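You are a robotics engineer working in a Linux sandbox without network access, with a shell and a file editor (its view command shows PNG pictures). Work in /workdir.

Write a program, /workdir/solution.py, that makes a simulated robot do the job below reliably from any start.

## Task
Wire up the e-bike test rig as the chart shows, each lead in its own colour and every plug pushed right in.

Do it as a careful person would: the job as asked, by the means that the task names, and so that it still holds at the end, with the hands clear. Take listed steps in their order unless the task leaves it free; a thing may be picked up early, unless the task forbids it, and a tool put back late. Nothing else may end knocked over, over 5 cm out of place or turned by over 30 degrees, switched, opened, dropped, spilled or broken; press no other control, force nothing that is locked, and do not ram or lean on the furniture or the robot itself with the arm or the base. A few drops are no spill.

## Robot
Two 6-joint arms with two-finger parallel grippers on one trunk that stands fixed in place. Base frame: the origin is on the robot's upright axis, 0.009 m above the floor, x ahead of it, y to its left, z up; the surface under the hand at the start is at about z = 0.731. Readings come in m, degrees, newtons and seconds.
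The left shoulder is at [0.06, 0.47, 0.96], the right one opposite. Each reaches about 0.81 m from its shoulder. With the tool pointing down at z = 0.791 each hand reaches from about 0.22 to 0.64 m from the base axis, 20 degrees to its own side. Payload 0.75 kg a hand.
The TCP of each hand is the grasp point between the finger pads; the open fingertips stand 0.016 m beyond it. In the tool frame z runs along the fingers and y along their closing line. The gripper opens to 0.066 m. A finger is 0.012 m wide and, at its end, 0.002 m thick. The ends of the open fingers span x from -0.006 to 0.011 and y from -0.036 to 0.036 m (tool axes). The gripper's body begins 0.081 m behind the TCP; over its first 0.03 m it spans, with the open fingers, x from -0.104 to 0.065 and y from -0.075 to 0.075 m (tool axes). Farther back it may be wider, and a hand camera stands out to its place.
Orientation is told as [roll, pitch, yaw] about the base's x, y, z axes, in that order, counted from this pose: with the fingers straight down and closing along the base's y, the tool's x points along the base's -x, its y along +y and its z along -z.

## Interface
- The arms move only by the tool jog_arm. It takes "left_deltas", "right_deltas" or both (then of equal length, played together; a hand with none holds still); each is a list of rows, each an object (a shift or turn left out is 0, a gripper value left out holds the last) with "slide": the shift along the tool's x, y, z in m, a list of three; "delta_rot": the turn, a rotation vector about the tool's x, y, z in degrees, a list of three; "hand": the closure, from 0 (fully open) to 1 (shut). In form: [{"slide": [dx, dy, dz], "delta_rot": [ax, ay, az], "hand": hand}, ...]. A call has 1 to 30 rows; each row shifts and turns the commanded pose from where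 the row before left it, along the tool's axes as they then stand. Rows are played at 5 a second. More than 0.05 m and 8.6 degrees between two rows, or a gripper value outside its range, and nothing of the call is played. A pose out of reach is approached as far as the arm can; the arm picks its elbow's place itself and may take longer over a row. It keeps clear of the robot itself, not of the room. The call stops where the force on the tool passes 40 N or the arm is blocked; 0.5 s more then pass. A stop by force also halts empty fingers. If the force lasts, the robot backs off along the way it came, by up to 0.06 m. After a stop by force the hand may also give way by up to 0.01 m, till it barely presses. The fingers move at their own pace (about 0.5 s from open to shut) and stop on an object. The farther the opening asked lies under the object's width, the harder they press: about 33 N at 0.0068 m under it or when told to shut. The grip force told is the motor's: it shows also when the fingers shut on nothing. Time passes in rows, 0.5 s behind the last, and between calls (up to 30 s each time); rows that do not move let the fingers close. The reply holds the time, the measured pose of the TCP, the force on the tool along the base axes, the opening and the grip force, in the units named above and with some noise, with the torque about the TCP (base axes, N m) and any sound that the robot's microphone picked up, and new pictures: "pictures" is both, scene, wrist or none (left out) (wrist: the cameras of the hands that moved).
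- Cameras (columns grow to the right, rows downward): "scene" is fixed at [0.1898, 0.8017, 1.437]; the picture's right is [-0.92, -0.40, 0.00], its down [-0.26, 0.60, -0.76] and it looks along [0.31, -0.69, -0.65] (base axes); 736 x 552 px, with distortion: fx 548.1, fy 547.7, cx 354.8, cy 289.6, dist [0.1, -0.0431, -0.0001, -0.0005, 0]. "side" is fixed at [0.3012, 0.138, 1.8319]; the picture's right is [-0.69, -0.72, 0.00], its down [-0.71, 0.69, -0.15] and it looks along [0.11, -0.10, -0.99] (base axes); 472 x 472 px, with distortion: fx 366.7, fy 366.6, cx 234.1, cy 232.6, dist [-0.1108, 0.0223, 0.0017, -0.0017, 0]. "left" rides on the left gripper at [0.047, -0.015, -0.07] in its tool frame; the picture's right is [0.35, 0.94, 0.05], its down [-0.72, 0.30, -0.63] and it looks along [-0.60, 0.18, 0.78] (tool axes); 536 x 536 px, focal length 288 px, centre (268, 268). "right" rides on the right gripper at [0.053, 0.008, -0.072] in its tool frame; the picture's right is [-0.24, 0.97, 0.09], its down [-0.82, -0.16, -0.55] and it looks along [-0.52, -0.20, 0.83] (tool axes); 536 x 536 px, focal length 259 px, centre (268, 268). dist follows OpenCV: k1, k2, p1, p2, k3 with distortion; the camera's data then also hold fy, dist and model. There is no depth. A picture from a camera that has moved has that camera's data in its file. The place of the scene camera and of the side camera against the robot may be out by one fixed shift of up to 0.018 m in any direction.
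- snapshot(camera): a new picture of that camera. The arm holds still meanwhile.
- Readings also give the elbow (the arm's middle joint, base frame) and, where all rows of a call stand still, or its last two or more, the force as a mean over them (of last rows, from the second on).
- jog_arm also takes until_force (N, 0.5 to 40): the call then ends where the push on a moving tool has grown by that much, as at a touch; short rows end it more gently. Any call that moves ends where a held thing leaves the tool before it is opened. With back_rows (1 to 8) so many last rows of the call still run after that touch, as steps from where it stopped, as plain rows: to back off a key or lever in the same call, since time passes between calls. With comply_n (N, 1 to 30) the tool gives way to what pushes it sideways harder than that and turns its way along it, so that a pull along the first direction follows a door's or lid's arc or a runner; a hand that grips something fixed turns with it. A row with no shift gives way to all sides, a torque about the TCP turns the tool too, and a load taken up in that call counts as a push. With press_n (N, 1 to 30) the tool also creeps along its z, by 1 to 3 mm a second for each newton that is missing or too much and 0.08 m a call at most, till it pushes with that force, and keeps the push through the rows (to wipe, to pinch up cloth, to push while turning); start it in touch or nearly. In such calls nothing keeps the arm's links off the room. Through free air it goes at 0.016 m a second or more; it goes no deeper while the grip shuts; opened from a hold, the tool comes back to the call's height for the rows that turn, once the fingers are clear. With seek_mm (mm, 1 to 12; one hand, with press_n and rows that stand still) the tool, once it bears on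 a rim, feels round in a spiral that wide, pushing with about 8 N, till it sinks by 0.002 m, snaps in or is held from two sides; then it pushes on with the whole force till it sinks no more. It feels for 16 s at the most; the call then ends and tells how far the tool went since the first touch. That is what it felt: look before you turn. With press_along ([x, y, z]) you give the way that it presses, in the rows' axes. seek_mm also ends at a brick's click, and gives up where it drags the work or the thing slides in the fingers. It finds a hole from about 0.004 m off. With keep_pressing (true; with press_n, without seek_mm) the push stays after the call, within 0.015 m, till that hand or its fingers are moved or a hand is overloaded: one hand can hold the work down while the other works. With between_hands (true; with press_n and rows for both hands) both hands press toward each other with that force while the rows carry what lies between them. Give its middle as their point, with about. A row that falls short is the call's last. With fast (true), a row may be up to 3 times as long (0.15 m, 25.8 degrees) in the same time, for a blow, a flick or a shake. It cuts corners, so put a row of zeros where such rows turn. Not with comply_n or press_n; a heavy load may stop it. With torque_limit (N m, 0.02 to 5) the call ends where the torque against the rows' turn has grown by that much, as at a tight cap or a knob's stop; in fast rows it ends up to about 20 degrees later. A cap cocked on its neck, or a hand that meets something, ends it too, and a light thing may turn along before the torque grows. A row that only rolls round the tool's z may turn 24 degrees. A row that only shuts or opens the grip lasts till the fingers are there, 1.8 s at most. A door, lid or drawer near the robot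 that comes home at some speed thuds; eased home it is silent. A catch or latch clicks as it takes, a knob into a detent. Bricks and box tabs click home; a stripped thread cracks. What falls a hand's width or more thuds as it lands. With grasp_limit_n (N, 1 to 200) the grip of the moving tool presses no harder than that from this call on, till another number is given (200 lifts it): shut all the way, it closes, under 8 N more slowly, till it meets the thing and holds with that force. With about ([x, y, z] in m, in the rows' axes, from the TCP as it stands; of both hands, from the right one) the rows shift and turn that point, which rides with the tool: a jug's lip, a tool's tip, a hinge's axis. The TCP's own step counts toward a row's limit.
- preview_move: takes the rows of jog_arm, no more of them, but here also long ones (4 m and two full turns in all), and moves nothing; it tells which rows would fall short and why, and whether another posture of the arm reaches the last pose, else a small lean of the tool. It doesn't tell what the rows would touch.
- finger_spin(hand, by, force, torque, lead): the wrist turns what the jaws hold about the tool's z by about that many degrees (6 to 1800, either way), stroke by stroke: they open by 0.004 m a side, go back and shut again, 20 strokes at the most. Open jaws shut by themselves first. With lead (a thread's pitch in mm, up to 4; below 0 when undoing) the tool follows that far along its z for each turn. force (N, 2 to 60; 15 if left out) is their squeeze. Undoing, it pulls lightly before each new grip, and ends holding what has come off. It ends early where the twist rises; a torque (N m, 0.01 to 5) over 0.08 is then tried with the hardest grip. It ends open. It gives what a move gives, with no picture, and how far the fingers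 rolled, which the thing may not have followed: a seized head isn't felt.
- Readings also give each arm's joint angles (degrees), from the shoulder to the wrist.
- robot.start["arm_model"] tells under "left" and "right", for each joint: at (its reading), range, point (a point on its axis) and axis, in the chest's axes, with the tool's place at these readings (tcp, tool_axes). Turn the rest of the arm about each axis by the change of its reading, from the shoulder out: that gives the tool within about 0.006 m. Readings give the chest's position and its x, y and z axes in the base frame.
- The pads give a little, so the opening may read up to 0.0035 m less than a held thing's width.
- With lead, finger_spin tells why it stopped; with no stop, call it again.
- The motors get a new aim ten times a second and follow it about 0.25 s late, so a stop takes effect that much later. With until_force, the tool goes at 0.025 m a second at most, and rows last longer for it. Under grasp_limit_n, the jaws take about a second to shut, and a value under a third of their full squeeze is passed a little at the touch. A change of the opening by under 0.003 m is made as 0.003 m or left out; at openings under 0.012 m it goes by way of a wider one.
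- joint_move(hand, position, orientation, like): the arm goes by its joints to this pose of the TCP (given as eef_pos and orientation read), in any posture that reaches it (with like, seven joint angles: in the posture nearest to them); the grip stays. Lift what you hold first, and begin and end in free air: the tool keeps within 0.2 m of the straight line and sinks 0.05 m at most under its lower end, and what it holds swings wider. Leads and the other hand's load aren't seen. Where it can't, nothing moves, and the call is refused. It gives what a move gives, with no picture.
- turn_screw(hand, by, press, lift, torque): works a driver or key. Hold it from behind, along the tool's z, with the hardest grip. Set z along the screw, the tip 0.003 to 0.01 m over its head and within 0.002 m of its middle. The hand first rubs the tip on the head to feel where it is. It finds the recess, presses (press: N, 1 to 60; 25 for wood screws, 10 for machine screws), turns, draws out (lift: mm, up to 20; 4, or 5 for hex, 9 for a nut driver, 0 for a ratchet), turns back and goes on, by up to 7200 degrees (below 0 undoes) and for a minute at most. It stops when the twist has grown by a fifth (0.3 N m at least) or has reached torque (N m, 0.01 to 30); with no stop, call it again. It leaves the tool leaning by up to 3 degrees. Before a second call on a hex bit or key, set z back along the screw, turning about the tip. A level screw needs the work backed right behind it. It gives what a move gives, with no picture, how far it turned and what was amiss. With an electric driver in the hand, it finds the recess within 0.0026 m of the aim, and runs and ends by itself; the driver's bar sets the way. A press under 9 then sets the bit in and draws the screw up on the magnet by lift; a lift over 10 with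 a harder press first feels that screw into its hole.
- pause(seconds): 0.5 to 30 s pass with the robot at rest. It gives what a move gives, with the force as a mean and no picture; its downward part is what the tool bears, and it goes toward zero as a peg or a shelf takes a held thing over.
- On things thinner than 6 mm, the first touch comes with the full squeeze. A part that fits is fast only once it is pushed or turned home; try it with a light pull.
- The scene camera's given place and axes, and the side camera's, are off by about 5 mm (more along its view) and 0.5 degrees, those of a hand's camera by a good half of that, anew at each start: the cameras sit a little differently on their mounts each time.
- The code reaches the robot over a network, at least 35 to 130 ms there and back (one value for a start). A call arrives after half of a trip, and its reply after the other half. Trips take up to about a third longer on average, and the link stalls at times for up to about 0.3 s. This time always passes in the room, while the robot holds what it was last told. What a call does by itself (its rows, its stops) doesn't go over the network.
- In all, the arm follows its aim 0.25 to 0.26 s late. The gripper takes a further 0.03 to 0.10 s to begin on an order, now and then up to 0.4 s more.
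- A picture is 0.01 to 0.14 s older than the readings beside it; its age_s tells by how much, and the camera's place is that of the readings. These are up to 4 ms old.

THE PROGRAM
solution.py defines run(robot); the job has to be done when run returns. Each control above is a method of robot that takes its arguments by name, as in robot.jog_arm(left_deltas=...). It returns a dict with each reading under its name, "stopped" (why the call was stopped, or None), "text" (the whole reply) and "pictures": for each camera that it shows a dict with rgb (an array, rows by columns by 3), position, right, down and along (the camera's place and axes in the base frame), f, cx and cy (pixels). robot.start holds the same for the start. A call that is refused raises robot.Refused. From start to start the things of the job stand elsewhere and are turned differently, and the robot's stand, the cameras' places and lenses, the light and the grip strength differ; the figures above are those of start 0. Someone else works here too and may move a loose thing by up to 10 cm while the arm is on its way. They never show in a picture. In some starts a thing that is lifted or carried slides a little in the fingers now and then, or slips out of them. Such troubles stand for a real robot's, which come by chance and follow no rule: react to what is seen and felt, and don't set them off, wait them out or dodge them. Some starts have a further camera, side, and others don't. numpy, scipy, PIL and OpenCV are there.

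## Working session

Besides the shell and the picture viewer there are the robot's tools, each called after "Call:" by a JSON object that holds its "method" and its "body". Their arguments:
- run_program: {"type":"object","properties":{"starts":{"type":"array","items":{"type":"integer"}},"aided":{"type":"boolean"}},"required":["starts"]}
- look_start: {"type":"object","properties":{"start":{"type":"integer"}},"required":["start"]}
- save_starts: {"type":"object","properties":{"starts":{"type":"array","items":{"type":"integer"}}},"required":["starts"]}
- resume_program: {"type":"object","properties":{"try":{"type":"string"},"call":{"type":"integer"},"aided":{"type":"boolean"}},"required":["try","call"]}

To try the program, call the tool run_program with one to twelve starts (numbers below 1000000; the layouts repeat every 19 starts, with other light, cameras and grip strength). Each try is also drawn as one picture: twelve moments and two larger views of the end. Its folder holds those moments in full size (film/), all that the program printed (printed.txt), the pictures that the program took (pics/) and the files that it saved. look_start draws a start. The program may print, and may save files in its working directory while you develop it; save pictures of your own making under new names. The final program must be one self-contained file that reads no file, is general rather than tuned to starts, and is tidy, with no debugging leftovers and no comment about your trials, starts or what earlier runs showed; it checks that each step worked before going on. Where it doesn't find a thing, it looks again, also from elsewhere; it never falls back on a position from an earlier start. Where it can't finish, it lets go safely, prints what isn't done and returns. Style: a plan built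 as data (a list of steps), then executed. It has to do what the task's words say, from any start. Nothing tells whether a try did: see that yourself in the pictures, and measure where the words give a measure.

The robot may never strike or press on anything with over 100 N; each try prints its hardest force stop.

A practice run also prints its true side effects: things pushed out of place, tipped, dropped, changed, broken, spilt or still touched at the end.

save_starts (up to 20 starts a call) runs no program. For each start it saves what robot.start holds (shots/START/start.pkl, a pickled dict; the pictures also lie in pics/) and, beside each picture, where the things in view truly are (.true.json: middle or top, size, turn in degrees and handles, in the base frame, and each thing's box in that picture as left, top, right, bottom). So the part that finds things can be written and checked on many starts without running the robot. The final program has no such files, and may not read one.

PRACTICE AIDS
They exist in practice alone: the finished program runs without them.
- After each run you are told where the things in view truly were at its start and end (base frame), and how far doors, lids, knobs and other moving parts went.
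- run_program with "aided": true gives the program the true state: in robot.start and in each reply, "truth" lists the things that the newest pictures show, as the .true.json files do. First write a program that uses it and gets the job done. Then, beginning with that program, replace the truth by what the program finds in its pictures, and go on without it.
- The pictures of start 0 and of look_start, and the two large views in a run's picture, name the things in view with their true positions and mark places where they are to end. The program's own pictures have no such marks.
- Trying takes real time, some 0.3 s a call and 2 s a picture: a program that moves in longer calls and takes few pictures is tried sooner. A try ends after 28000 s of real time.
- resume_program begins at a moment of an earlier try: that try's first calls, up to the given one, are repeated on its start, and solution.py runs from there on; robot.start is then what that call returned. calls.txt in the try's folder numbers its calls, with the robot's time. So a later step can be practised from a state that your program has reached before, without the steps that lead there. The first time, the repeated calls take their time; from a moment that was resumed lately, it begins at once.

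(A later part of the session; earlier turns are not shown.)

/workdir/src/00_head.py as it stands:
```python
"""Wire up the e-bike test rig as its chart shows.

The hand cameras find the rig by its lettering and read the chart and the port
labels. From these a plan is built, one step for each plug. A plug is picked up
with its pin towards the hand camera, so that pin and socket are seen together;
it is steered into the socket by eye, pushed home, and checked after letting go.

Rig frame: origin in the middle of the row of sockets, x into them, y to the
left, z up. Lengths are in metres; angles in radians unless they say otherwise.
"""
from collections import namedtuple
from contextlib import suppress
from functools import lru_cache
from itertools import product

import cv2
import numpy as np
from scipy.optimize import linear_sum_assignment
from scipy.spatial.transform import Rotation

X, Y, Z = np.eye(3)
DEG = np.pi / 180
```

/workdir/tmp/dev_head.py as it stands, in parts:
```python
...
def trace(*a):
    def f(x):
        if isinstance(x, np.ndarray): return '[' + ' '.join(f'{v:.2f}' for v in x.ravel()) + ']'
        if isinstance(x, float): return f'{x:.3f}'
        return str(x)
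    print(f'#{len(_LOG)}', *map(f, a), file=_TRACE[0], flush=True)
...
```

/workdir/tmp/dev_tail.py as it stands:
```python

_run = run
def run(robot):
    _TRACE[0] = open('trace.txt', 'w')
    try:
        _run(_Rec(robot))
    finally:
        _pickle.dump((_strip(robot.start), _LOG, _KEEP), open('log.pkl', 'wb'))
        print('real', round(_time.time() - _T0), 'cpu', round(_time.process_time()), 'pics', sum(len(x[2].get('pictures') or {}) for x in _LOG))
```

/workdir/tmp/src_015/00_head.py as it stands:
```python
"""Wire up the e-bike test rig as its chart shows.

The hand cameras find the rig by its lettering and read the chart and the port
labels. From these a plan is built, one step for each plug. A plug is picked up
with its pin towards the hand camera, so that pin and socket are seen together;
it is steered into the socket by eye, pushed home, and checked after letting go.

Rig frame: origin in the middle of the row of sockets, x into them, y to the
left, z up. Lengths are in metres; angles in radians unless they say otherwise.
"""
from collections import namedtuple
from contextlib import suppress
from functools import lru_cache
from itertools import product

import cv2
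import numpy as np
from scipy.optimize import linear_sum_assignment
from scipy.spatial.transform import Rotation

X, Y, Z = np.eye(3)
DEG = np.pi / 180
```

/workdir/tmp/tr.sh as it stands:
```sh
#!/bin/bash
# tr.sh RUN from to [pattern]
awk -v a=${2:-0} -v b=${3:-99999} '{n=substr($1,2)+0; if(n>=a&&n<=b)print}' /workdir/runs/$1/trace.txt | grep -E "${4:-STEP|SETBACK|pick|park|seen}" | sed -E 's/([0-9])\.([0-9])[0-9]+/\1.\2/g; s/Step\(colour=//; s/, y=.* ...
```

View /workdir/tmp/m.jpg

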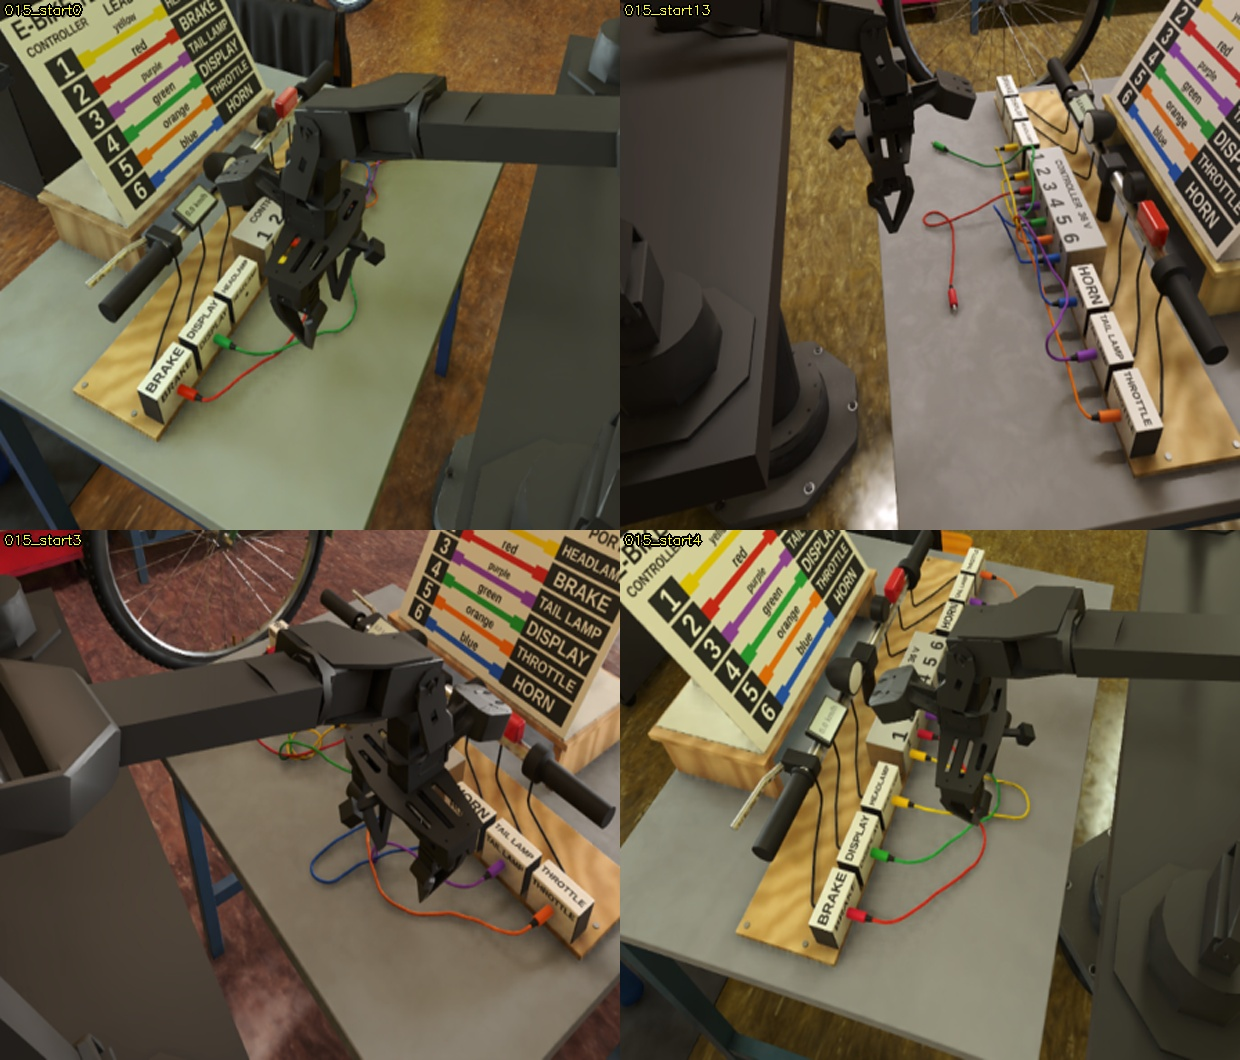

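```bash
cd /workdir/tmp; cat > ps.py <<'E'
import sys,glob,re,numpy as np
def pushes(d):
    P=[];cur=None;step=''
    for l in open(d+'/trace.txt'):
        t=l.split()
        if t[1]=='STEP': step=re.search("socket='([^']*)",l)[1].replace('controller ','c')[:4]
        if t[1]=='cal': arm=t[2][0]
        if t[1]=='push':
            v=[float(x) for x in re.findall(r'-?\d+\.?\d*',l)]
            if cur is None: cur=dict(step=step,arm=arm,rows=[],snap=None);P.append(cur)
            cur['rows'].append(v)
        elif t[1]=='!!':
            if cur and 'snap' in l: cur['snap']=len(cur['rows'])
        elif t[1] in('slack','STEP','seen','SETBACK'): cur=None
    return P
if __name__=='__main__':
  for run in sys.argv[1:]:
    for d in sorted(glob.glob('/workdir/runs/'+run)):
        out=[]
        for p in pushes(d):
            R=np.array(p['rows']);s=p['snap'];pre=(R[:,2]<0).sum()
            out.append(f"{p['step']}{p['arm']}#{R[0,0]:.0f} n{pre}+{len(R)-pre} "+(f"S{R[min(s,len(R)-1),2]:.0f}" if s else f"X{R[-1,2]:.1f}")+f" f{-R[:s,5].min():.0f}")
        print(d.split('/')[-1],' | '.join(out))
E
python3 ps.py '015*'; ./tr.sh 015_start4 30 80 "push|!!|entry" 110 | awk 'NR%2==1'
```

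```text
015_start0 HORNr#41 n16+18 S13 f29 | c6l#86 n26+13 S9 f16 | c1l#153 n45+0 X-2.0 f5 | c1l#202 n45+0 X-7.6 f6 | c1l#251 n45+0 X-2.6 f5 | c1l#314 n8+20 S10 f21 | TAILr#485 n11+6 X1.3 f13 | TAILr#505 n14+16 S11 f21 | BRAKl#558 n41+4 X2.1 f8 | BRAKl#607 n45+0 X-5.3 f4 | BRAKl#656 n37+5 X1.4 f13 | BRAKl#715 n9+22 S10 f22 | c2l#776 n11+17 S9 f16 | c4l#816 n6+16 S10 f25 | DISPl#848 n10+15 S10 f16 | c5l#889 n45+0 X-1.7 f6 | c5l#938 n14+14 S10 f16 | THROr#989 n10+14 S10 f17 | c3l#1044 n5+19 S9 f21
015_start13 c6r#58 n8+14 S10 f17 | c1r#90 n6+16 S10 f19 | THROr#289 n14+19 S10 f25 | c5r#332 n9+21 X11.1 f32 | c5r#378 n8+17 S10 f23 | c3r#420 n5+21 X7.9 f40 | c3r#452 n0+13 S10 f22 | TAILr#475 n10+22 X11.3 f30 | c2r#526 n6+16 S10 f17 | c4r#583 n6+18 S10 f24 | HORNr#623 n45+0 X-6.2 f4 | HORNr#672 n45+0 X-5.0 f5 | HORNr#721 n9+5 X1.4 f16 | HORNr#752 n14+15 X11.8 f26 | HORNr#793 n17+19 X11.1 f31 | HORNr#835 n0+9 S10 f15 | HEADr#900 n13+15 S9 f21
015_start3 c3r#42 n17+12 S9 f18 | TAILr#81 n26+19 S11 f25 | TAILr#132 n0+14 X11.2 f30 | HORNr#170 n40+2 X0.0 f6 | HORNr#229 n45+0 X-5.3 f5 | HORNr#278 n9+22 X7.6 f36 | HORNr#315 n0+11 S10 f19 | c6r#336 n10+16 S10 f19 | c1r#403 n11+17 X9.8 f32 | c1l#440 n0+9 S12 f18 | HEADl#472 n8+6 X1.5 f13 | HEADl#489 n11+12 S10 f14 | c4r#537 n14+15 S9 f21 | THROr#649 n11+16 S9 f20 | c5r#686 n13+18 S10 f23 | BRAKl#757 n5+18 S10 f22 | c2r#791 n9+15 S8 f21 | DISPl#861 n8+14 S10 f21
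015_start4 c1l#27 n45+0 X-11.1 f3 | c1l#76 n11+21 S10 f21 | HEADl#118 n45+0 X-0.0 f3 | HEADl#167 n45+0 X-5.9 f3 | HEADl#216 n9+7 X1.4 f18 | HEADl#249 n45+0 X-1.9 f4 | HEADl#298 n16+23 S9 f23 | c3l#360 n45+0 X-2.0 f6 | c3l#409 n45+0 X-3.4 f7 | c3l#473 n8+18 S10 f22 | TAILr#510 n45+0 X-1.3 f6 | TAILr#559 n45+0 X-2.1 f7 | TAILr#608 n45+0 X-2.4 f6 | TAILr#670 n7+15 S8 f23 | HORNl#703 n7+14 S10 f18 | c6l#735 n9+15 S10 f19 | BRAKl#771 n7+15 S9 f18 | c2l#803 n45+0 X-2.5 f4 | c2l#852 n8+19 S10 f21 | THROr#901 n17+13 S10 f16 | c5l#942 n10+15 S9 f21 | c4l#984 n8+16 S10 f21 | DISPl#1018 n45+0 X-7.7 f3 | DISPl#1067 n11+5 X1.5 f7 | DISPl#1086 n6+5 X0.9 f10 | DISPl#1114 n35+10 X2.7 f22 | DISPl#1163 n6+22 X6.4 f35 | DISPl#1197 n0+13 S10 f19
#30 push 0.0 [-6.4 3.0 -3.1] [-2.7 2.0 0.1] [3.7 -1.8 6.8]
#32 push 0.0 [-8.3 0.8 -3.4] [-0.3 0.5 -2.2] [3.6 -3.9 10.0]
#34 push 0.0 [-10.6 0.0 -3.9] [2.5 -0.7 -3.2] [3.6 -4.7 13.4]
#36 push 0.0 [-10.6 -1.6 -0.1] [2.7 -1.4 -2.9] [3.6 -4.0 16.2]
#38 push 0.0 [-10.8 -1.1 0.1] [4.0 -2.3 -3.6] [3.7 -2.5 16.2]
#40 push 0.0 [-11.8 1.1 -0.0] [4.8 -1.8 -3.0] [3.7 -1.8 16.1]
#42 push 0.0 [-11.9 1.3 0.2] [3.2 -1.6 -2.4] [3.7 -3.1 15.8]
#44 push 0.0 [-12.3 0.4 0.2] [1.9 -0.3 -1.7] [3.6 -4.4 15.4]
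#46 push 0.0 [-12.5 -0.4 0.3] [1.0 -1.5 -1.4] [3.6 -4.8 14.9]
#48 push 0.0 [-12.5 -0.3 0.4] [1.7 -1.2 -2.1] [3.6 -4.4 14.4]
#50 push 0.0 [-12.1 -0.6 0.6] [1.8 -0.8 -1.3] [3.6 -3.8 13.8]
#52 push 0.0 [-11.5 -1.0 0.6] [2.0 -1.2 -1.2] [3.7 -3.0 13.1]
#54 push 0.0 [-11.4 -1.3 0.6] [2.7 -1.8 -1.9] [3.7 -2.0 12.3]
#56 push 0.0 [-11.7 -0.9 0.1] [2.8 -1.7 -1.0] [3.7 -0.9 11.9]
#58 push 0.0 [-11.4 0.5 0.3] [1.4 -1.3 -1.7] [3.7 -0.6 11.7]
#60 push 0.0 [-11.2 0.5 0.4] [1.3 -0.5 -0.7] [3.7 -1.1 11.3]
#62 push 0.0 [-11.2 0.5 0.4] [-0.4 0.5 -1.0] [3.7 -1.6 10.9]
#64 push 0.0 [-11.1 0.6 0.4] [0.5 -0.7 0.5] [3.7 -2.2 10.5]
#66 push 0.0 [-11.1 0.7 0.4] [-0.0 0.1 0.1] [3.7 -2.8 10.0]
#68 push 0.0 [-11.1 0.4 0.4] [-1.7 0.5 0.0] [3.6 -3.5 9.6]
#70 push 0.0 [-11.1 0.4 0.4] [-0.5 1.4 -0.7] [3.6 -3.8 9.1]
#76 push 0.0 [-6.9 -0.4 4.3] [-3.6 1.4 0.1] [6.0 -1.9 6.1]
#78 push 0.0 [-6.1 -0.1 1.1] [-2.7 1.5 0.5] [6.0 -1.5 5.7]
#80 push 0.0 [-4.9 0.1 2.0] [-3.0 2.1 0.8] [6.0 -1.3 6.6]
```

```bash
cd /workdir && ls && wc -l src/* && cat mk.sh && ls tmp | head -80
```

```text
mk.sh
pics
runs
shots
solution.py
src
start0
tmp
   22 src/00_head.py
   96 src/10_geom.py
  138 src/20_print.py
   81 src/30_rig.py
   53 src/35_chart.py
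  175 src/40_plugs.py
  274 src/50_arm.py
  249 src/60_cell.py
  168 src/70_pick.py
  115 src/80_insert.py
  164 src/90_plan.py
 1535 total
#!/bin/bash
# usage: mk.sh extra files...
cd /workdir; cat src/00_head.py tmp/dev_head.py $(ls src/[1-9]*.py) "$@" tmp/dev_tail.py > solution.py; python3 -c "import solution"
ba.py
ba0.pkl
ba1.pkl
ba2.py
ba3.py
ba4.py
ba5.py
base0.py
blob.py
cal_kin.py
cal_plug.py
cal_text.py
cams7.pkl
dev_head.py
dev_tail.py
dl.py
ed.py
exp1.py
exp1b.py
exp2.py
exp3.py
exp4.py
exp4a.py
exp5.py
exp6.py
full.py
hues.py
k2.py
kin.py
lib.py
m.jpg
mont.py
ps.py
reg0.pkl
rigcams.pkl
short.py
show.py
src_015
src_old
state.py
stiff.py
t1.py
t2.py
t3.py
t4.py
t5.py
t6.py
t7.py
t8.py
tm.py
tp.py
tr.sh
v.py
vc.py
ve.py
vh.py
vt.py
vz.py
```

```bash
cd /workdir && cat src/00_head* src/10_geom* src/40_plugs*
```

```text
"""Wire up the e-bike test rig as its chart shows.

The hand cameras find the rig by its lettering and read the chart and the port
labels. From these a plan is built, one step for each plug. A plug is picked up
with its pin towards the hand camera, so that pin and socket are seen together;
it is steered into the socket by eye, pushed home, and checked after letting go.

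Rig frame: origin in the middle of the row of sockets, x into them, y to the
left, z up. Lengths are in metres; angles in radians unless they say otherwise.
"""
from collections import namedtuple
from contextlib import suppress
from functools import lru_cache
from itertools import product

import cv2
import numpy as np
from scipy.optimize import linear_sum_assignment
from scipy.spatial.transform import Rotation

X, Y, Z = np.eye(3)
DEG = np.pi / 180


# ------------------------------------------------------------------ geometry

def unit(v):
    return v / np.linalg.norm(v, axis=-1, keepdims=True)


def turn(rotvec):
    return cv2.Rodrigues(np.asarray(rotvec, float))[0]


def rotvec(matrix):
    return Rotation.from_matrix(matrix).as_rotvec()


def skew(v):
    return np.array([[0, -v[2], v[1]], [v[2], 0, -v[0]], [-v[1], v[0], 0]])


def wrap(angle):
    return (angle + np.pi) % (2 * np.pi) - np.pi


class Pose:
    """A rigid transform. Twists are (shift, turn about the pose's own origin)."""

    def __init__(self, p=(0, 0, 0), R=np.eye(3)):
        self.p, self.R = np.array(p, float), np.array(R, float)

    def __matmul__(self, other):
        return Pose(self.p + self.R @ other.p, self.R @ other.R)

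    def __call__(self, points):
        return np.asarray(points) @ self.R.T + self.p

    def inv(self):
        return Pose(-self.R.T @ self.p, self.R.T)

    def shifted(self, shift):
        return Pose(self.p + shift, self.R)

    def plus(self, twist):
        return Pose(self.p + twist[:3], turn(twist[3:]) @ self.R)

    def minus(self, other):
        return np.r_[self.p - other.p, rotvec(self.R @ other.R.T)]


def frame(position, axes):
    u, _, vt = np.linalg.svd(np.array(axes, float).T)
    return Pose(position, u @ vt)


def camera_pose(picture):
    return frame(picture["position"], [picture[k] for k in ("right", "down", "along")])


class View:
    """A hand camera's picture, with the camera's pose in some frame."""

    def __init__(self, picture, pose):
        self.picture, self.pose, self.f = picture, pose, picture["f"]
        self.rgb = np.asarray(picture["rgb"], np.float32)
        self.grey = cv2.cvtColor(self.rgb, cv2.COLOR_RGB2GRAY)
        self.centre = np.array([picture["cx"], picture["cy"]]) - 0.5

    def local(self, points):
        return (np.asarray(points) - self.pose.p) @ self.pose.R

    def project(self, points):
        q = self.local(points)
        return self.centre + self.f * q[..., :2] / np.maximum(q[..., 2:], 1e-4)

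    def rays(self, pixels):
        xy = (np.asarray(pixels) - self.centre) / self.f
        return np.concatenate([xy, np.ones_like(xy[..., :1])], -1) @ self.pose.R.T

    def on_level(self, pixels, z):
        rays = self.rays(pixels)
        return self.pose.p + rays * (z - self.pose.p[2]) / np.minimum(rays[..., 2:], -1e-3)

    def inside(self, pixels, margin=2):
        size = np.array(self.grey.shape[::-1])
        return np.all((pixels >= margin) & (pixels <= size - 1 - margin), axis=-1)


def sample(image, pixels):
    """Interpolate an image at a two-dimensional array of pixel positions."""
    pixels = np.clip(pixels, -10, 5000).astype(np.float32)
    return cv2.remap(image, pixels, None, cv2.INTER_LINEAR, borderMode=cv2.BORDER_REPLICATE)


def vertex(before, peak, after):
    """Where the parabola through three samples has its top, from the middle one."""
    return np.clip(0.5 * (after - before) / np.maximum(2 * peak - before - after, 1e-9), -1, 1)


# --------------------------------------------------------------------- plugs

HUES = {"red": 0, "orange": 22, "yellow": 46, "green": 122, "blue": 220, "purple": 288}
BODY_LENGTH, BODY_RADIUS, BODY_CHAMFER = 0.0279, 0.0064, 0.001
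PIN_LENGTH, BOOT_LENGTH = 0.010, 0.010
LYING_Z = TABLE_Z + BODY_RADIUS
GRID_STEP = 0.001
GRID = (-0.34, -0.5, LYING_Z) + GRID_STEP * np.dstack([*np.mgrid[:340, :1000], np.zeros((340, 1000))])


class Plug(namedtuple("Plug", "colour middle axis")):
    """A plug: the middle of its coloured body and the direction of its pin."""

    @property
    def heading(self):
        return np.arctan2(self.axis[1], self.axis[0])

    @property
    def shoulder(self):
        return self.middle + self.axis * BODY_LENGTH / 2

    @property
    def tip(self):
        return self.shoulder + self.axis * PIN_LENGTH

    def moved(self, pose):
        return Plug(self.colour, pose(self.middle), pose.R @ self.axis)


def direction(heading):
    return np.array([np.cos(heading), np.sin(heading), 0])


def apart(a, b):
    """The distance between points as seen from above."""
    return np.linalg.norm((a - b)[..., :2], axis=-1)


def plugged(colour, y, depth=PIN_LENGTH):
    """A plug whose pin is this deep in the socket at y."""
    return Plug(colour, np.array([depth - PIN_LENGTH - BODY_LENGTH / 2, y, 0]), X)


def table_colour(view):
    """The colour of the grey table top in this view, scaled to a mean of one."""
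    x, y = np.meshgrid(np.linspace(-0.24, -0.02, 40), np.linspace(-0.36, 0.36, 120))
    pixels = view.project(np.dstack([x, y, np.full_like(x, TABLE_Z)]))
    colours = sample(view.rgb, pixels)[view.inside(pixels)] + 1
    if len(colours) < 30:
        return np.ones(3)
    light = colours.mean(axis=1, keepdims=True)
    return np.median((colours / light)[light[:, 0] >= np.median(light)], axis=0)


def colour_names(rgb):
    """For each pixel the index of the lead colour that it has, or -1."""
    hue, saturation, value = cv2.split(cv2.cvtColor(np.float32(rgb), cv2.COLOR_RGB2HSV))
    gaps = np.abs((hue[..., None] - list(HUES.values()) + 180) % 360 - 180)
    return np.where((saturation > 0.42) & (saturation * value > 24) & (gaps.min(-1) < 32),
                    gaps.argmin(-1), -1)


def outline(view, plug):
    """Points round the body's outline in this view, and the outline's normals in the picture."""
    side = unit(np.cross(plug.axis, plug.middle - view.pose.p))
    angles = np.linspace(0, 2 * np.pi, 40, endpoint=False)[:, None]
    ring = np.cos(angles) * side + np.sin(angles) * np.cross(plug.axis, side)
    points = np.vstack([plug.middle + plug.axis * end * (BODY_LENGTH / 2 - cut)
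                        + ring * (BODY_RADIUS - BODY_CHAMFER + cut)
                        for end in (-1, 1) for cut in (0, BODY_CHAMFER)])
    hull = cv2.convexHull(np.float32(view.project(points)), returnPoints=False).ravel()
    points = points[np.r_[hull, hull[0]]]
    edges = np.diff(view.project(points), axis=0)
    along = np.r_[0, np.cumsum(np.linalg.norm(edges, axis=1))]
    places = np.interp((np.arange(72) + 0.5) / 72 * along[-1], along, np.arange(len(along)))
    i, part = places.astype(int), places[:, None] % 1
    return points[i] * (1 - part) + points[i + 1] * part, unit(edges[i, ::-1] * (1, -1))


def find_edges(chroma, pixels, normals, reach):
    """How far along each normal the colour ends, and whether it ends clearly there."""
    steps = np.arange(-2 * reach - 5, 2 * reach + 6) / 2
    profile = sample(chroma, pixels[:, None] + steps[:, None] * normals[:, None])
    inner, outer = np.maximum(profile[:, :-6], 0), np.maximum(profile[:, 6:], 0)
    contrast = (inner - outer) / (inner + outer + 8)
    slope = profile[:, 2:-4] - profile[:, 4:-2]
    each = np.arange(len(pixels))
    best = (slope * np.maximum(contrast, 0) ** 2)[:, 2:-2].argmax(axis=1) + 2
    best += np.array([slope[each, best + k] for k in (-1, 0, 1)]).argmax(axis=0) - 1
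    place = steps[best + 3] + vertex(*(slope[each, best + k] for k in (-1, 0, 1))) / 2
    return place, contrast[each, best] > 0.3


def fit_plug(view, plug, spread, reach, hidden=None):
    """Fit the body's outline, starting at most reach metres off.

    The spread tells how far the plug may differ from the given one: along its axis, sideways,
    upward, in heading and in pitch. Hidden tells which points of the outline to leave out.
    Returns the plug and the share of the outline that is seen where it should be.
    """
    pure = cv2.cvtColor(np.float32([[[HUES[plug.colour], 1, 1]]]), cv2.COLOR_HSV2RGB).ravel()
    chroma = np.float32(view.rgb @ (unit(pure - pure.mean()) / table_colour(view)))
    side = unit(np.cross(Z, plug.axis))
    axes = np.array([plug.axis, side, np.cross(plug.axis, side)])
    stiffness = np.diag(np.array(spread) ** -2.0)
    state, fitted = np.zeros(5), plug
    first = max(reach * view.f / view.local(plug.middle)[2], 2)
    for pixel_reach in np.ceil(np.geomspace(min(first, 40), 2, 5)).astype(int):
        points, normals = outline(view, fitted)
        if hidden:
            shown = ~hidden(points)
            points, normals = points[shown], normals[shown]
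        pixels = view.project(points)
        miss, clear = find_edges(chroma, pixels, normals, pixel_reach)
        clear &= view.inside(pixels)
        by_shift = -np.einsum("ni,nij->nj", normals, pixel_jacobian(view, points)[:, :, :3]) @ axes.T
        J = np.c_[by_shift, by_shift[:, 1:] * ((points - fitted.middle) @ fitted.axis)[:, None]]
        wanted, weight = miss + J @ state, clear * 1.0
        for tolerance in np.geomspace(pixel_reach, max(0.15 * pixel_reach, 0.6), 6):
            state = np.linalg.solve(J.T * weight @ J + 0.5 ** 2 * stiffness, J.T * weight @ wanted)
            miss = wanted - J @ state
            weight = clear / (1 + (miss / tolerance) ** 2) ** 2
        fitted = Plug(plug.colour, plug.middle + state[:3] @ axes, unit(plug.axis + state[3:] @ axes[1:]))
    return fitted, np.mean(clear & (np.abs(miss) < 1))


def top_view(view):
    """The table as seen from above: its colours, and where the view shows it."""
    pixels = view.project(GRID)
    top = cv2.GaussianBlur(sample(view.rgb, pixels), (0, 0), 0.7) / table_colour(view)
    return top, view.inside(pixels) & (unit(GRID - view.pose.p)[..., 2] < -0.5)


def lying_plugs(view, names, light):
    """The plugs that lie on the table, given the lead colours and the brightness of its top view."""
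    found = []
    for index, colour in enumerate(HUES):
        mask = cv2.morphologyEx(np.uint8(names == index), cv2.MORPH_CLOSE, np.ones((3, 3), np.uint8))
        thick = cv2.morphologyEx(mask, cv2.MORPH_OPEN, cv2.getStructuringElement(cv2.MORPH_ELLIPSE, (9, 9)))
        count, blobs = cv2.connectedComponents(thick)
        for points in (GRID[blobs == blob] for blob in range(1, count)):
            if 70 < len(points) < 1300:
                for rough in rough_plugs(colour, points, mask, light):
                    plug, share = fit_plug(view, rough, (0.01, 0.01, 0.002, 0.3, 0.003), 0.003)
                    if share > 0.65 and abs(plug.middle[2] - LYING_Z) < 0.016:
                        found.append((plug, share))
    kept = []
    for plug, _ in sorted(found, key=lambda sighting: -sighting[1]):
        if all(apart(plug.middle, other.middle) > 0.011 for other in kept):
            kept.append(plug)
    return kept


def rough_plugs(colour, points, mask, light):
    """The best placing, if any fits, of a coloured body with a dark boot over a patch of colour."""
    half, boot = BODY_LENGTH / 2, BODY_LENGTH / 2 + BOOT_LENGTH / 2
    body = list(product(np.linspace(0.002 - half, half - 0.002, 7), (-0.0045, 0, 0.0045)))
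    beside = (list(product(np.linspace(-half, half, 5), (-0.0095, 0.0095)))
              + list(product((-half - 0.004, half + 0.004), (-0.005, 0, 0.005))))
    ends = list(product((-boot - 0.001, 0.001 - boot, boot - 0.001, boot + 0.001), (-0.001, 0.001)))
    headings = np.arange(0, 360, 7.5) * DEG
    pattern = np.exp(1j * headings)[:, None] * (np.array(body + beside + ends) @ (1, 1j))
    middles = points[::3]
    places = (((middles - GRID[0, 0])[:, :2] @ (1, 1j))[:, None, None] + pattern) / GRID_STEP
    cells = np.stack([places.imag, places.real], -1).reshape(len(middles), -1, 2)
    coloured = sample(np.float32(mask), cells).reshape(places.shape)
    shade = sample(np.float32(light), cells).reshape(places.shape)
    rear, front = shade[..., -8:-4].mean(-1), shade[..., -4:].mean(-1)
    shape = coloured[..., :len(body)].mean(-1) - coloured[..., len(body):-8].mean(-1)
    booted = (front - rear) / (front + rear + 1)
    i, j = np.unravel_index((shape + 0.3 * booted).argmax(), shape.shape)
    fits = shape[i, j] > 0.5 and booted[i, j] > 0.15
    return [Plug(colour, middles[i], direction(headings[j]))] if fits else []
```

```bash
cd /workdir && cat src/50_arm*
```

```text
# ---------------------------------------------------------------------- arms

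FINGERS_DOWN = np.diag([-1.0, 1.0, -1.0])
FULL_OPENING = 0.066
FINGERTIP = 0.016
JOINT_STIFFNESS = np.array([45, 265, 235, 80, 170, 50])  # N m per radian

# A way to do something: how bad it is, the joint angles that it begins with, and what it is.
Choice = namedtuple("Choice", "cost q what", defaults=(np.inf, None, None))


def cheapest(choices):
    return min(choices, key=lambda choice: choice.cost, default=Choice())


def about(axis, angle):
    c, s = np.cos(angle), np.sin(angle)
    if axis is Z:
        return np.array([[c, -s, 0], [s, c, 0], [0, 0, 1]])
    if axis is Y:
        return np.array([[c, 0, s], [0, 1, 0], [-s, 0, c]])
    return np.array([[1, 0, 0], [0, c, -s], [0, s, c]])


def attitude(heading, tilt=0.0, roll=0.0):
    """The hand with its camera side towards heading, fingertips tilted that way, then rolled."""
    return about(Z, heading) @ about(X, roll) @ about(Y, -tilt) @ np.diag([1.0, -1.0, -1.0])


def flipped(q):
    """The same pose with the wrist turned over and bent the other way."""
    return wrap(q * (1, 1, 1, 1, -1, 1) + np.pi * np.array([0, 0, 0, 1, 0, 1]))


def winding(q0, q1):
    """About how far the hand turns round the vertical between two postures."""
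    return abs((q1 - q0) @ (1, 0, 0, -1, 0, -1))


class Linkage:
    """The arm's ideal geometry in the base frame: a turret, two links and a spherical wrist."""

    def __init__(self, start, side):
        model = start["arm_model"][side]
        chest = frame(start["chest position"], start["chest axes"])
        self.shoulder, elbow, wrist = chest(model["point"])[[1, 3, 5]]
        self.upper, self.fore, self.hand = np.linalg.norm(
            np.diff([self.shoulder, elbow, wrist, chest(model["tcp"])], axis=0), axis=1)
        self.crank = np.arctan2(0.06, 0.3)
        sense = np.sign(model["axis"][0][2])
        self.sense = np.array([sense, 1, 1, sense, 1, sense])
        self.low, self.high = np.delete(model["range"], 2, axis=0).T * DEG

    def angles(self, reading):
        return np.delete(reading, 2) * self.sense * DEG

    def forward(self, q):
        """The tool's pose and the twist that each joint gives it."""
        turret = about(Z, q[0])
        elbow = self.shoulder + turret @ about(Y, q[1] + self.crank)[:, 2] * self.upper
        forearm = turret @ about(Y, q[1] + q[2]) @ about(Z, q[3])
        wrist = elbow + forearm[:, 2] * self.fore
        R = forearm @ about(Y, q[4]) @ about(Z, q[5])
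        tool = Pose(wrist + R[:, 2] * self.hand, R)
        axes = np.array([Z, turret[:, 1], turret[:, 1], forearm[:, 2], forearm[:, 1], R[:, 2]])
        levers = tool.p - np.array([self.shoulder, self.shoulder, elbow, wrist, wrist, wrist])
        return tool, np.vstack([np.cross(axes, levers).T, axes.T])

    def inverse(self, pose, near=None):
        """Joint angles for the pose, continuing from near, or else with the wrist bent down."""
        x, y, z = pose.p - pose.R[:, 2] * self.hand - self.shoulder
        cosine = (x * x + y * y + z * z - self.upper ** 2 - self.fore ** 2) / (2 * self.upper * self.fore)
        bend = np.arccos(np.clip(cosine, -1, 1))
        lean = np.arctan2(np.hypot(x, y), z) - np.arctan2(self.fore * np.sin(bend),
                                                          self.upper + self.fore * np.cos(bend))
        heading = np.arctan2(y, x)
        M = (about(Z, heading) @ about(Y, lean + bend)).T @ pose.R
        q = np.array([heading, lean - self.crank, bend + self.crank, np.arctan2(M[1, 2], M[0, 2]),
                      np.arccos(np.clip(M[2, 2], -1, 1)), np.arctan2(M[2, 1], -M[2, 0])])
        if near is None:
            return q
        return near + min(wrap(q - near), wrap(flipped(q) - near), key=np.linalg.norm)

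    def loads(self, q):
        """The torque of the arm's weight about each joint, roughly, less its usual value."""
        tool, J = self.forward(q)
        hand = J[2] - np.cross(J[3:].T, tool.R[:, 2])[:, 2] * (self.hand - 0.09)
        upper, fore = np.sin(q[1] + self.crank), np.sin(q[1] + q[2])
        return np.array([0, 3.8 * upper + 1.3 * fore - 7, 1.3 * fore - 3.5, 0, 0, 0]) - 7.5 * hand

    def room(self, q):
        """How far the joints are from their limits, and the elbow from being nearly straight."""
        return min(np.minimum(q - self.low, self.high - q).min(), q[2] - self.crank - 14 * DEG)

    def strain(self, q):
        """How awkward the posture is; infinite if it is out of reach."""
        room = self.room(q)
        if room < 5 * DEG:
            return np.inf
        return (max(0.35 - room, 0) / 0.12) ** 2 + (max(0.35 - abs(q[4]), 0) / 0.08) ** 2

    def route(self, q0, q1, arch=0.0):
        """Postures that take the TCP straight or in an arch to the second, the wrist turning evenly."""
        first, last = self.forward(q0)[0].p, self.forward(q1)[0].p
        parts = np.linspace(0, 1, 2 + int(max(np.linalg.norm(last - first) / 0.02, np.abs(q1 - q0).max() / 0.07)))
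        path = [q0]
        for t in parts[1:-1]:
            q = path[-1] + (q1 - q0) * parts[1]
            for _ in range(4):
                tool, J = self.forward(q)
                miss = first + t * (last - first) + arch * np.sin(np.pi * t) * Z - tool.p
                q[:3] += np.linalg.solve(J[:3, :3].T @ J[:3, :3] + 1e-4 * np.eye(3), J[:3, :3].T @ miss)
                q[2] = max(q[2], self.crank + 16 * DEG)
            path.append(q)
        return np.array(path + [q1])


class Slack:
    """Learns how far each joint's command must lead it, by its load and direction of travel."""

    def __init__(self):
        self.state = np.zeros((6, 6))
        self.state[:, 2] = np.array([0.17, 0.75, 0.45, 0.1, 0.22, 0.05]) * DEG
        self.size = np.array([0.15, 0.5, 0.4, 0.5, 0.25, 0.2]) * DEG
        self.spread = np.array([np.diag((np.array([1, 1, 0.7, 0.3, 0.2, 0.2]) * size) ** 2)
                                for size in self.size])

    @staticmethod
    def features(loads, way):
        return np.stack([np.ones(6), loads, way, way * loads, way > 0, way < 0], axis=1)

    def lead(self, loads, way):
        return (self.features(loads, way) * self.state).sum(1)

    def learn(self, loads, way, lead, noise, distance):
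        for j, feature in enumerate(self.features(loads, way)):
            drift = (self.size[j] * (0.05 + min(distance, 0.25))) ** 2
            self.spread[j] += np.diag([0, 0, 0, 0, drift, drift])
            surprise = lead[j] - feature @ self.state[j]
            gain = self.spread[j] @ feature
            gain /= max(feature @ gain + noise[j] ** 2, (surprise / 2.5) ** 2)
            self.state[j] += gain * surprise
            self.spread[j] -= np.outer(gain, feature @ self.spread[j])


class Arm:
    """One arm: its readings, its command, and where its hand truly is in the rig frame.

    The truth differs from the readings by errors that are estimated from pictures of the rig:
    the base's place (4), the joints' zeros (6), their sag (6) and the camera's seat (6).
    """

    def __init__(self, start, side):
        self.side, self.sign = side, 1 if side == "left" else -1
        self.linkage, self.slack = Linkage(start, side), Slack()
        self.read(start)
        self.command, self.way = self.reading, np.zeros(6)
        self.astray = True  # the command is not known exactly
        self.held = self.taken = None  # the plug in the fingers: in the tool frame, and as it lay
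        self.seat = self.reading.inv() @ camera_pose(start["pictures"][side])
        self.rig = Pose()
        self.zeros, self.sag = np.zeros(6), np.zeros(6)
        self.spread = np.diag(np.r_[0.03, 0.03, 0.025, 0.12, 1e-4, 0.015, 0.02, [0.04] * 3,
                                    1e-4, 0.001, 0.002, 0.01, 0.01, 1e-4, [0.004] * 3, [0.006] * 3] ** 2)

    def read(self, reply):
        angles = reply[self.side + "_orientation"]
        self.reading = Pose(reply[self.side + "_eef_pos"],
                            Rotation.from_euler("xyz", angles, degrees=True).as_matrix() @ FINGERS_DOWN)
        self.q = self.linkage.inverse(self.reading, self.linkage.angles(reply[self.side + "_joint angles"]))
        self.width = reply[self.side + "_width"]
        self.force = np.array(reply[self.side + "_contact_force"])

    def error(self, q):
        return self.zeros + self.sag * self.linkage.loads(q)

    def tool_at(self, q):
        return self.rig.inv() @ self.linkage.forward(q + self.error(q))[0]

    @property
    def tool(self):
        return self.tool_at(self.q)

    def joints_for(self, tool, near=None):
        q = self.linkage.inverse(self.rig @ tool, near)
        return q - self.error(q)

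    def postures(self, *tools):
        """For either wrist posture that reaches all these nearby poses: its strain and last joint angles."""
        usual = self.linkage.inverse(self.rig @ tools[0])
        for near in (usual, flipped(usual)):
            if self.linkage.room(near) > 0:
                joints = [self.joints_for(tool, near) for tool in tools]
                strain = max(map(self.linkage.strain, joints)) + 0.7 * (near is not usual)
                if strain < np.inf:
                    yield Choice(strain, joints[-1])

    def give(self, point, force):
        """By how much the command must be ahead for this point of the tool to press with this force."""
        tool, J = self.linkage.forward(self.q)
        force = self.rig.R @ force
        return J @ (J.T @ np.r_[force, np.cross(tool.R @ point, force)] / JOINT_STIFFNESS)

    def calibrate(self, view, marks, guess=None, learn=True):
        """Place the view by the rig's marks and learn from it. Returns how many marks agree."""
        tool, J = self.linkage.forward(self.q + self.error(self.q))
        camera = tool @ self.seat
        J[:3] -= skew(camera.p - tool.p) @ J[3:]
        by_rig = -np.c_[np.eye(6, 3), np.r_[np.cross(Z, camera.p - self.rig.p), Z]]
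        H = np.kron(np.eye(2), self.rig.R.T) @ np.c_[by_rig, J, J * self.linkage.loads(self.q),
                                                     np.kron(np.eye(2), tool.R)]
        prior = self.rig.inv() @ camera
        spread = H @ self.spread @ H.T + np.diag([0.001] * 3 + [0.005] * 3) ** 2 * (1 if learn else 16)
        nearest = min(np.linalg.norm(mark.middle - prior.p) for mark in marks)
        doubt = np.sqrt(np.diag(spread)[:3].max() + np.diag(spread)[3:].max() * nearest ** 2)
        reach = max(min(4 * doubt, 0.036) * view.f / nearest, 10)
        view.pose = guess or prior
        agree, information = register(view, marks, prior, spread, (reach, 6, 2))
        surprise = view.pose.minus(prior)
        trace("cal", self.side, agree, surprise * MMDEG, float(surprise @ np.linalg.solve(spread, surprise)))
        if agree < 3 or surprise @ np.linalg.solve(spread, surprise) > 8 * agree:
            view.pose = prior
            return 0
        if learn and agree >= 5:
            gain = self.spread @ H.T @ np.linalg.inv(spread)
            change = gain @ surprise
            self.spread -= gain @ (spread - np.linalg.inv(information + np.linalg.inv(spread))) @ gain.T
            self.rig = self.rig.plus(np.r_[change[:3], 0, 0, change[3]])
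            self.zeros += change[4:10]
            self.sag += change[10:16]
            self.seat = self.seat.plus(change[16:])
        return agree

    def at_ease(self):
        """The command under which the arm stays where it is and presses on nothing."""
        return self.linkage.forward(self.q + self.slack.lead(self.linkage.loads(self.q), np.zeros(6)))[0]

    def commands(self, path):
        """Commanded poses that take the joints along the path in spite of their friction."""
        poses = []
        for before, q in zip(path, path[1:]):
            self.way = np.where(np.abs(q - before) > 0.02 * DEG, np.sign(q - before), self.way)
            poses.append(self.linkage.forward(q + self.slack.lead(self.linkage.loads(q), self.way))[0])
        return poses

    def rows(self, poses, pace):
        """Rows through the commanded poses, each at most pace times as long as an ordinary one."""
        poses = [self.command] + poses
        twists = np.array([b.minus(a) for a, b in zip(poses, poses[1:])])
        lengths = np.maximum(np.linalg.norm(twists[:, :3], axis=1) / 0.049,
                             np.linalg.norm(twists[:, 3:], axis=1) / (8.4 * DEG)) + 1e-9
        along = np.r_[0, np.cumsum(lengths)]
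        rows = []
        for s in np.linspace(0, along[-1], int(np.ceil(along[-1] / pace)) + 1)[1:]:
            i = min(np.searchsorted(along, s), len(twists)) - 1
            pose = poses[i].plus(twists[i] * (s - along[i]) / lengths[i])
            step = self.command.inv() @ pose
            rows.append({"slide": step.p.tolist(), "delta_rot": (rotvec(step.R) / DEG).tolist()})
            self.command = pose
        return rows

    def learn_slack(self, path):
        """Compare readings and command after a free move, for the joints that ran steadily to its end."""
        lead = self.linkage.inverse(self.command, self.q) - self.q
        turned = np.cumsum(np.diff(path, axis=0)[::-1] * self.way < 0, axis=0) > 0
        run = np.abs(np.diff(path, axis=0)[::-1] * ~turned).sum(axis=0)
        steady = run > np.where(turned[-1], 3 * DEG, 0.15 * DEG)
        noise = 0.1 * self.slack.size + 0.05 * DEG * np.array([0, 0, 0, 1, 0, 1]) / max(np.sin(self.q[4]), 0.05)
        self.slack.learn(self.linkage.loads(self.q), self.way, lead, np.where(steady, noise, np.inf),
                         np.abs(path[-1] - path[0])[:3].max())
        keep("slack" + self.side, (self.q.copy(), lead, self.way * steady))
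        trace("slack", self.side, "lead", lead / DEG, "way", "".join("-0+"[int(w) + 1] for w in self.way * steady), "miss", self.linkage.forward(self.q)[0].minus(self.linkage.forward(path[-1])[0]) * MMDEG)
```

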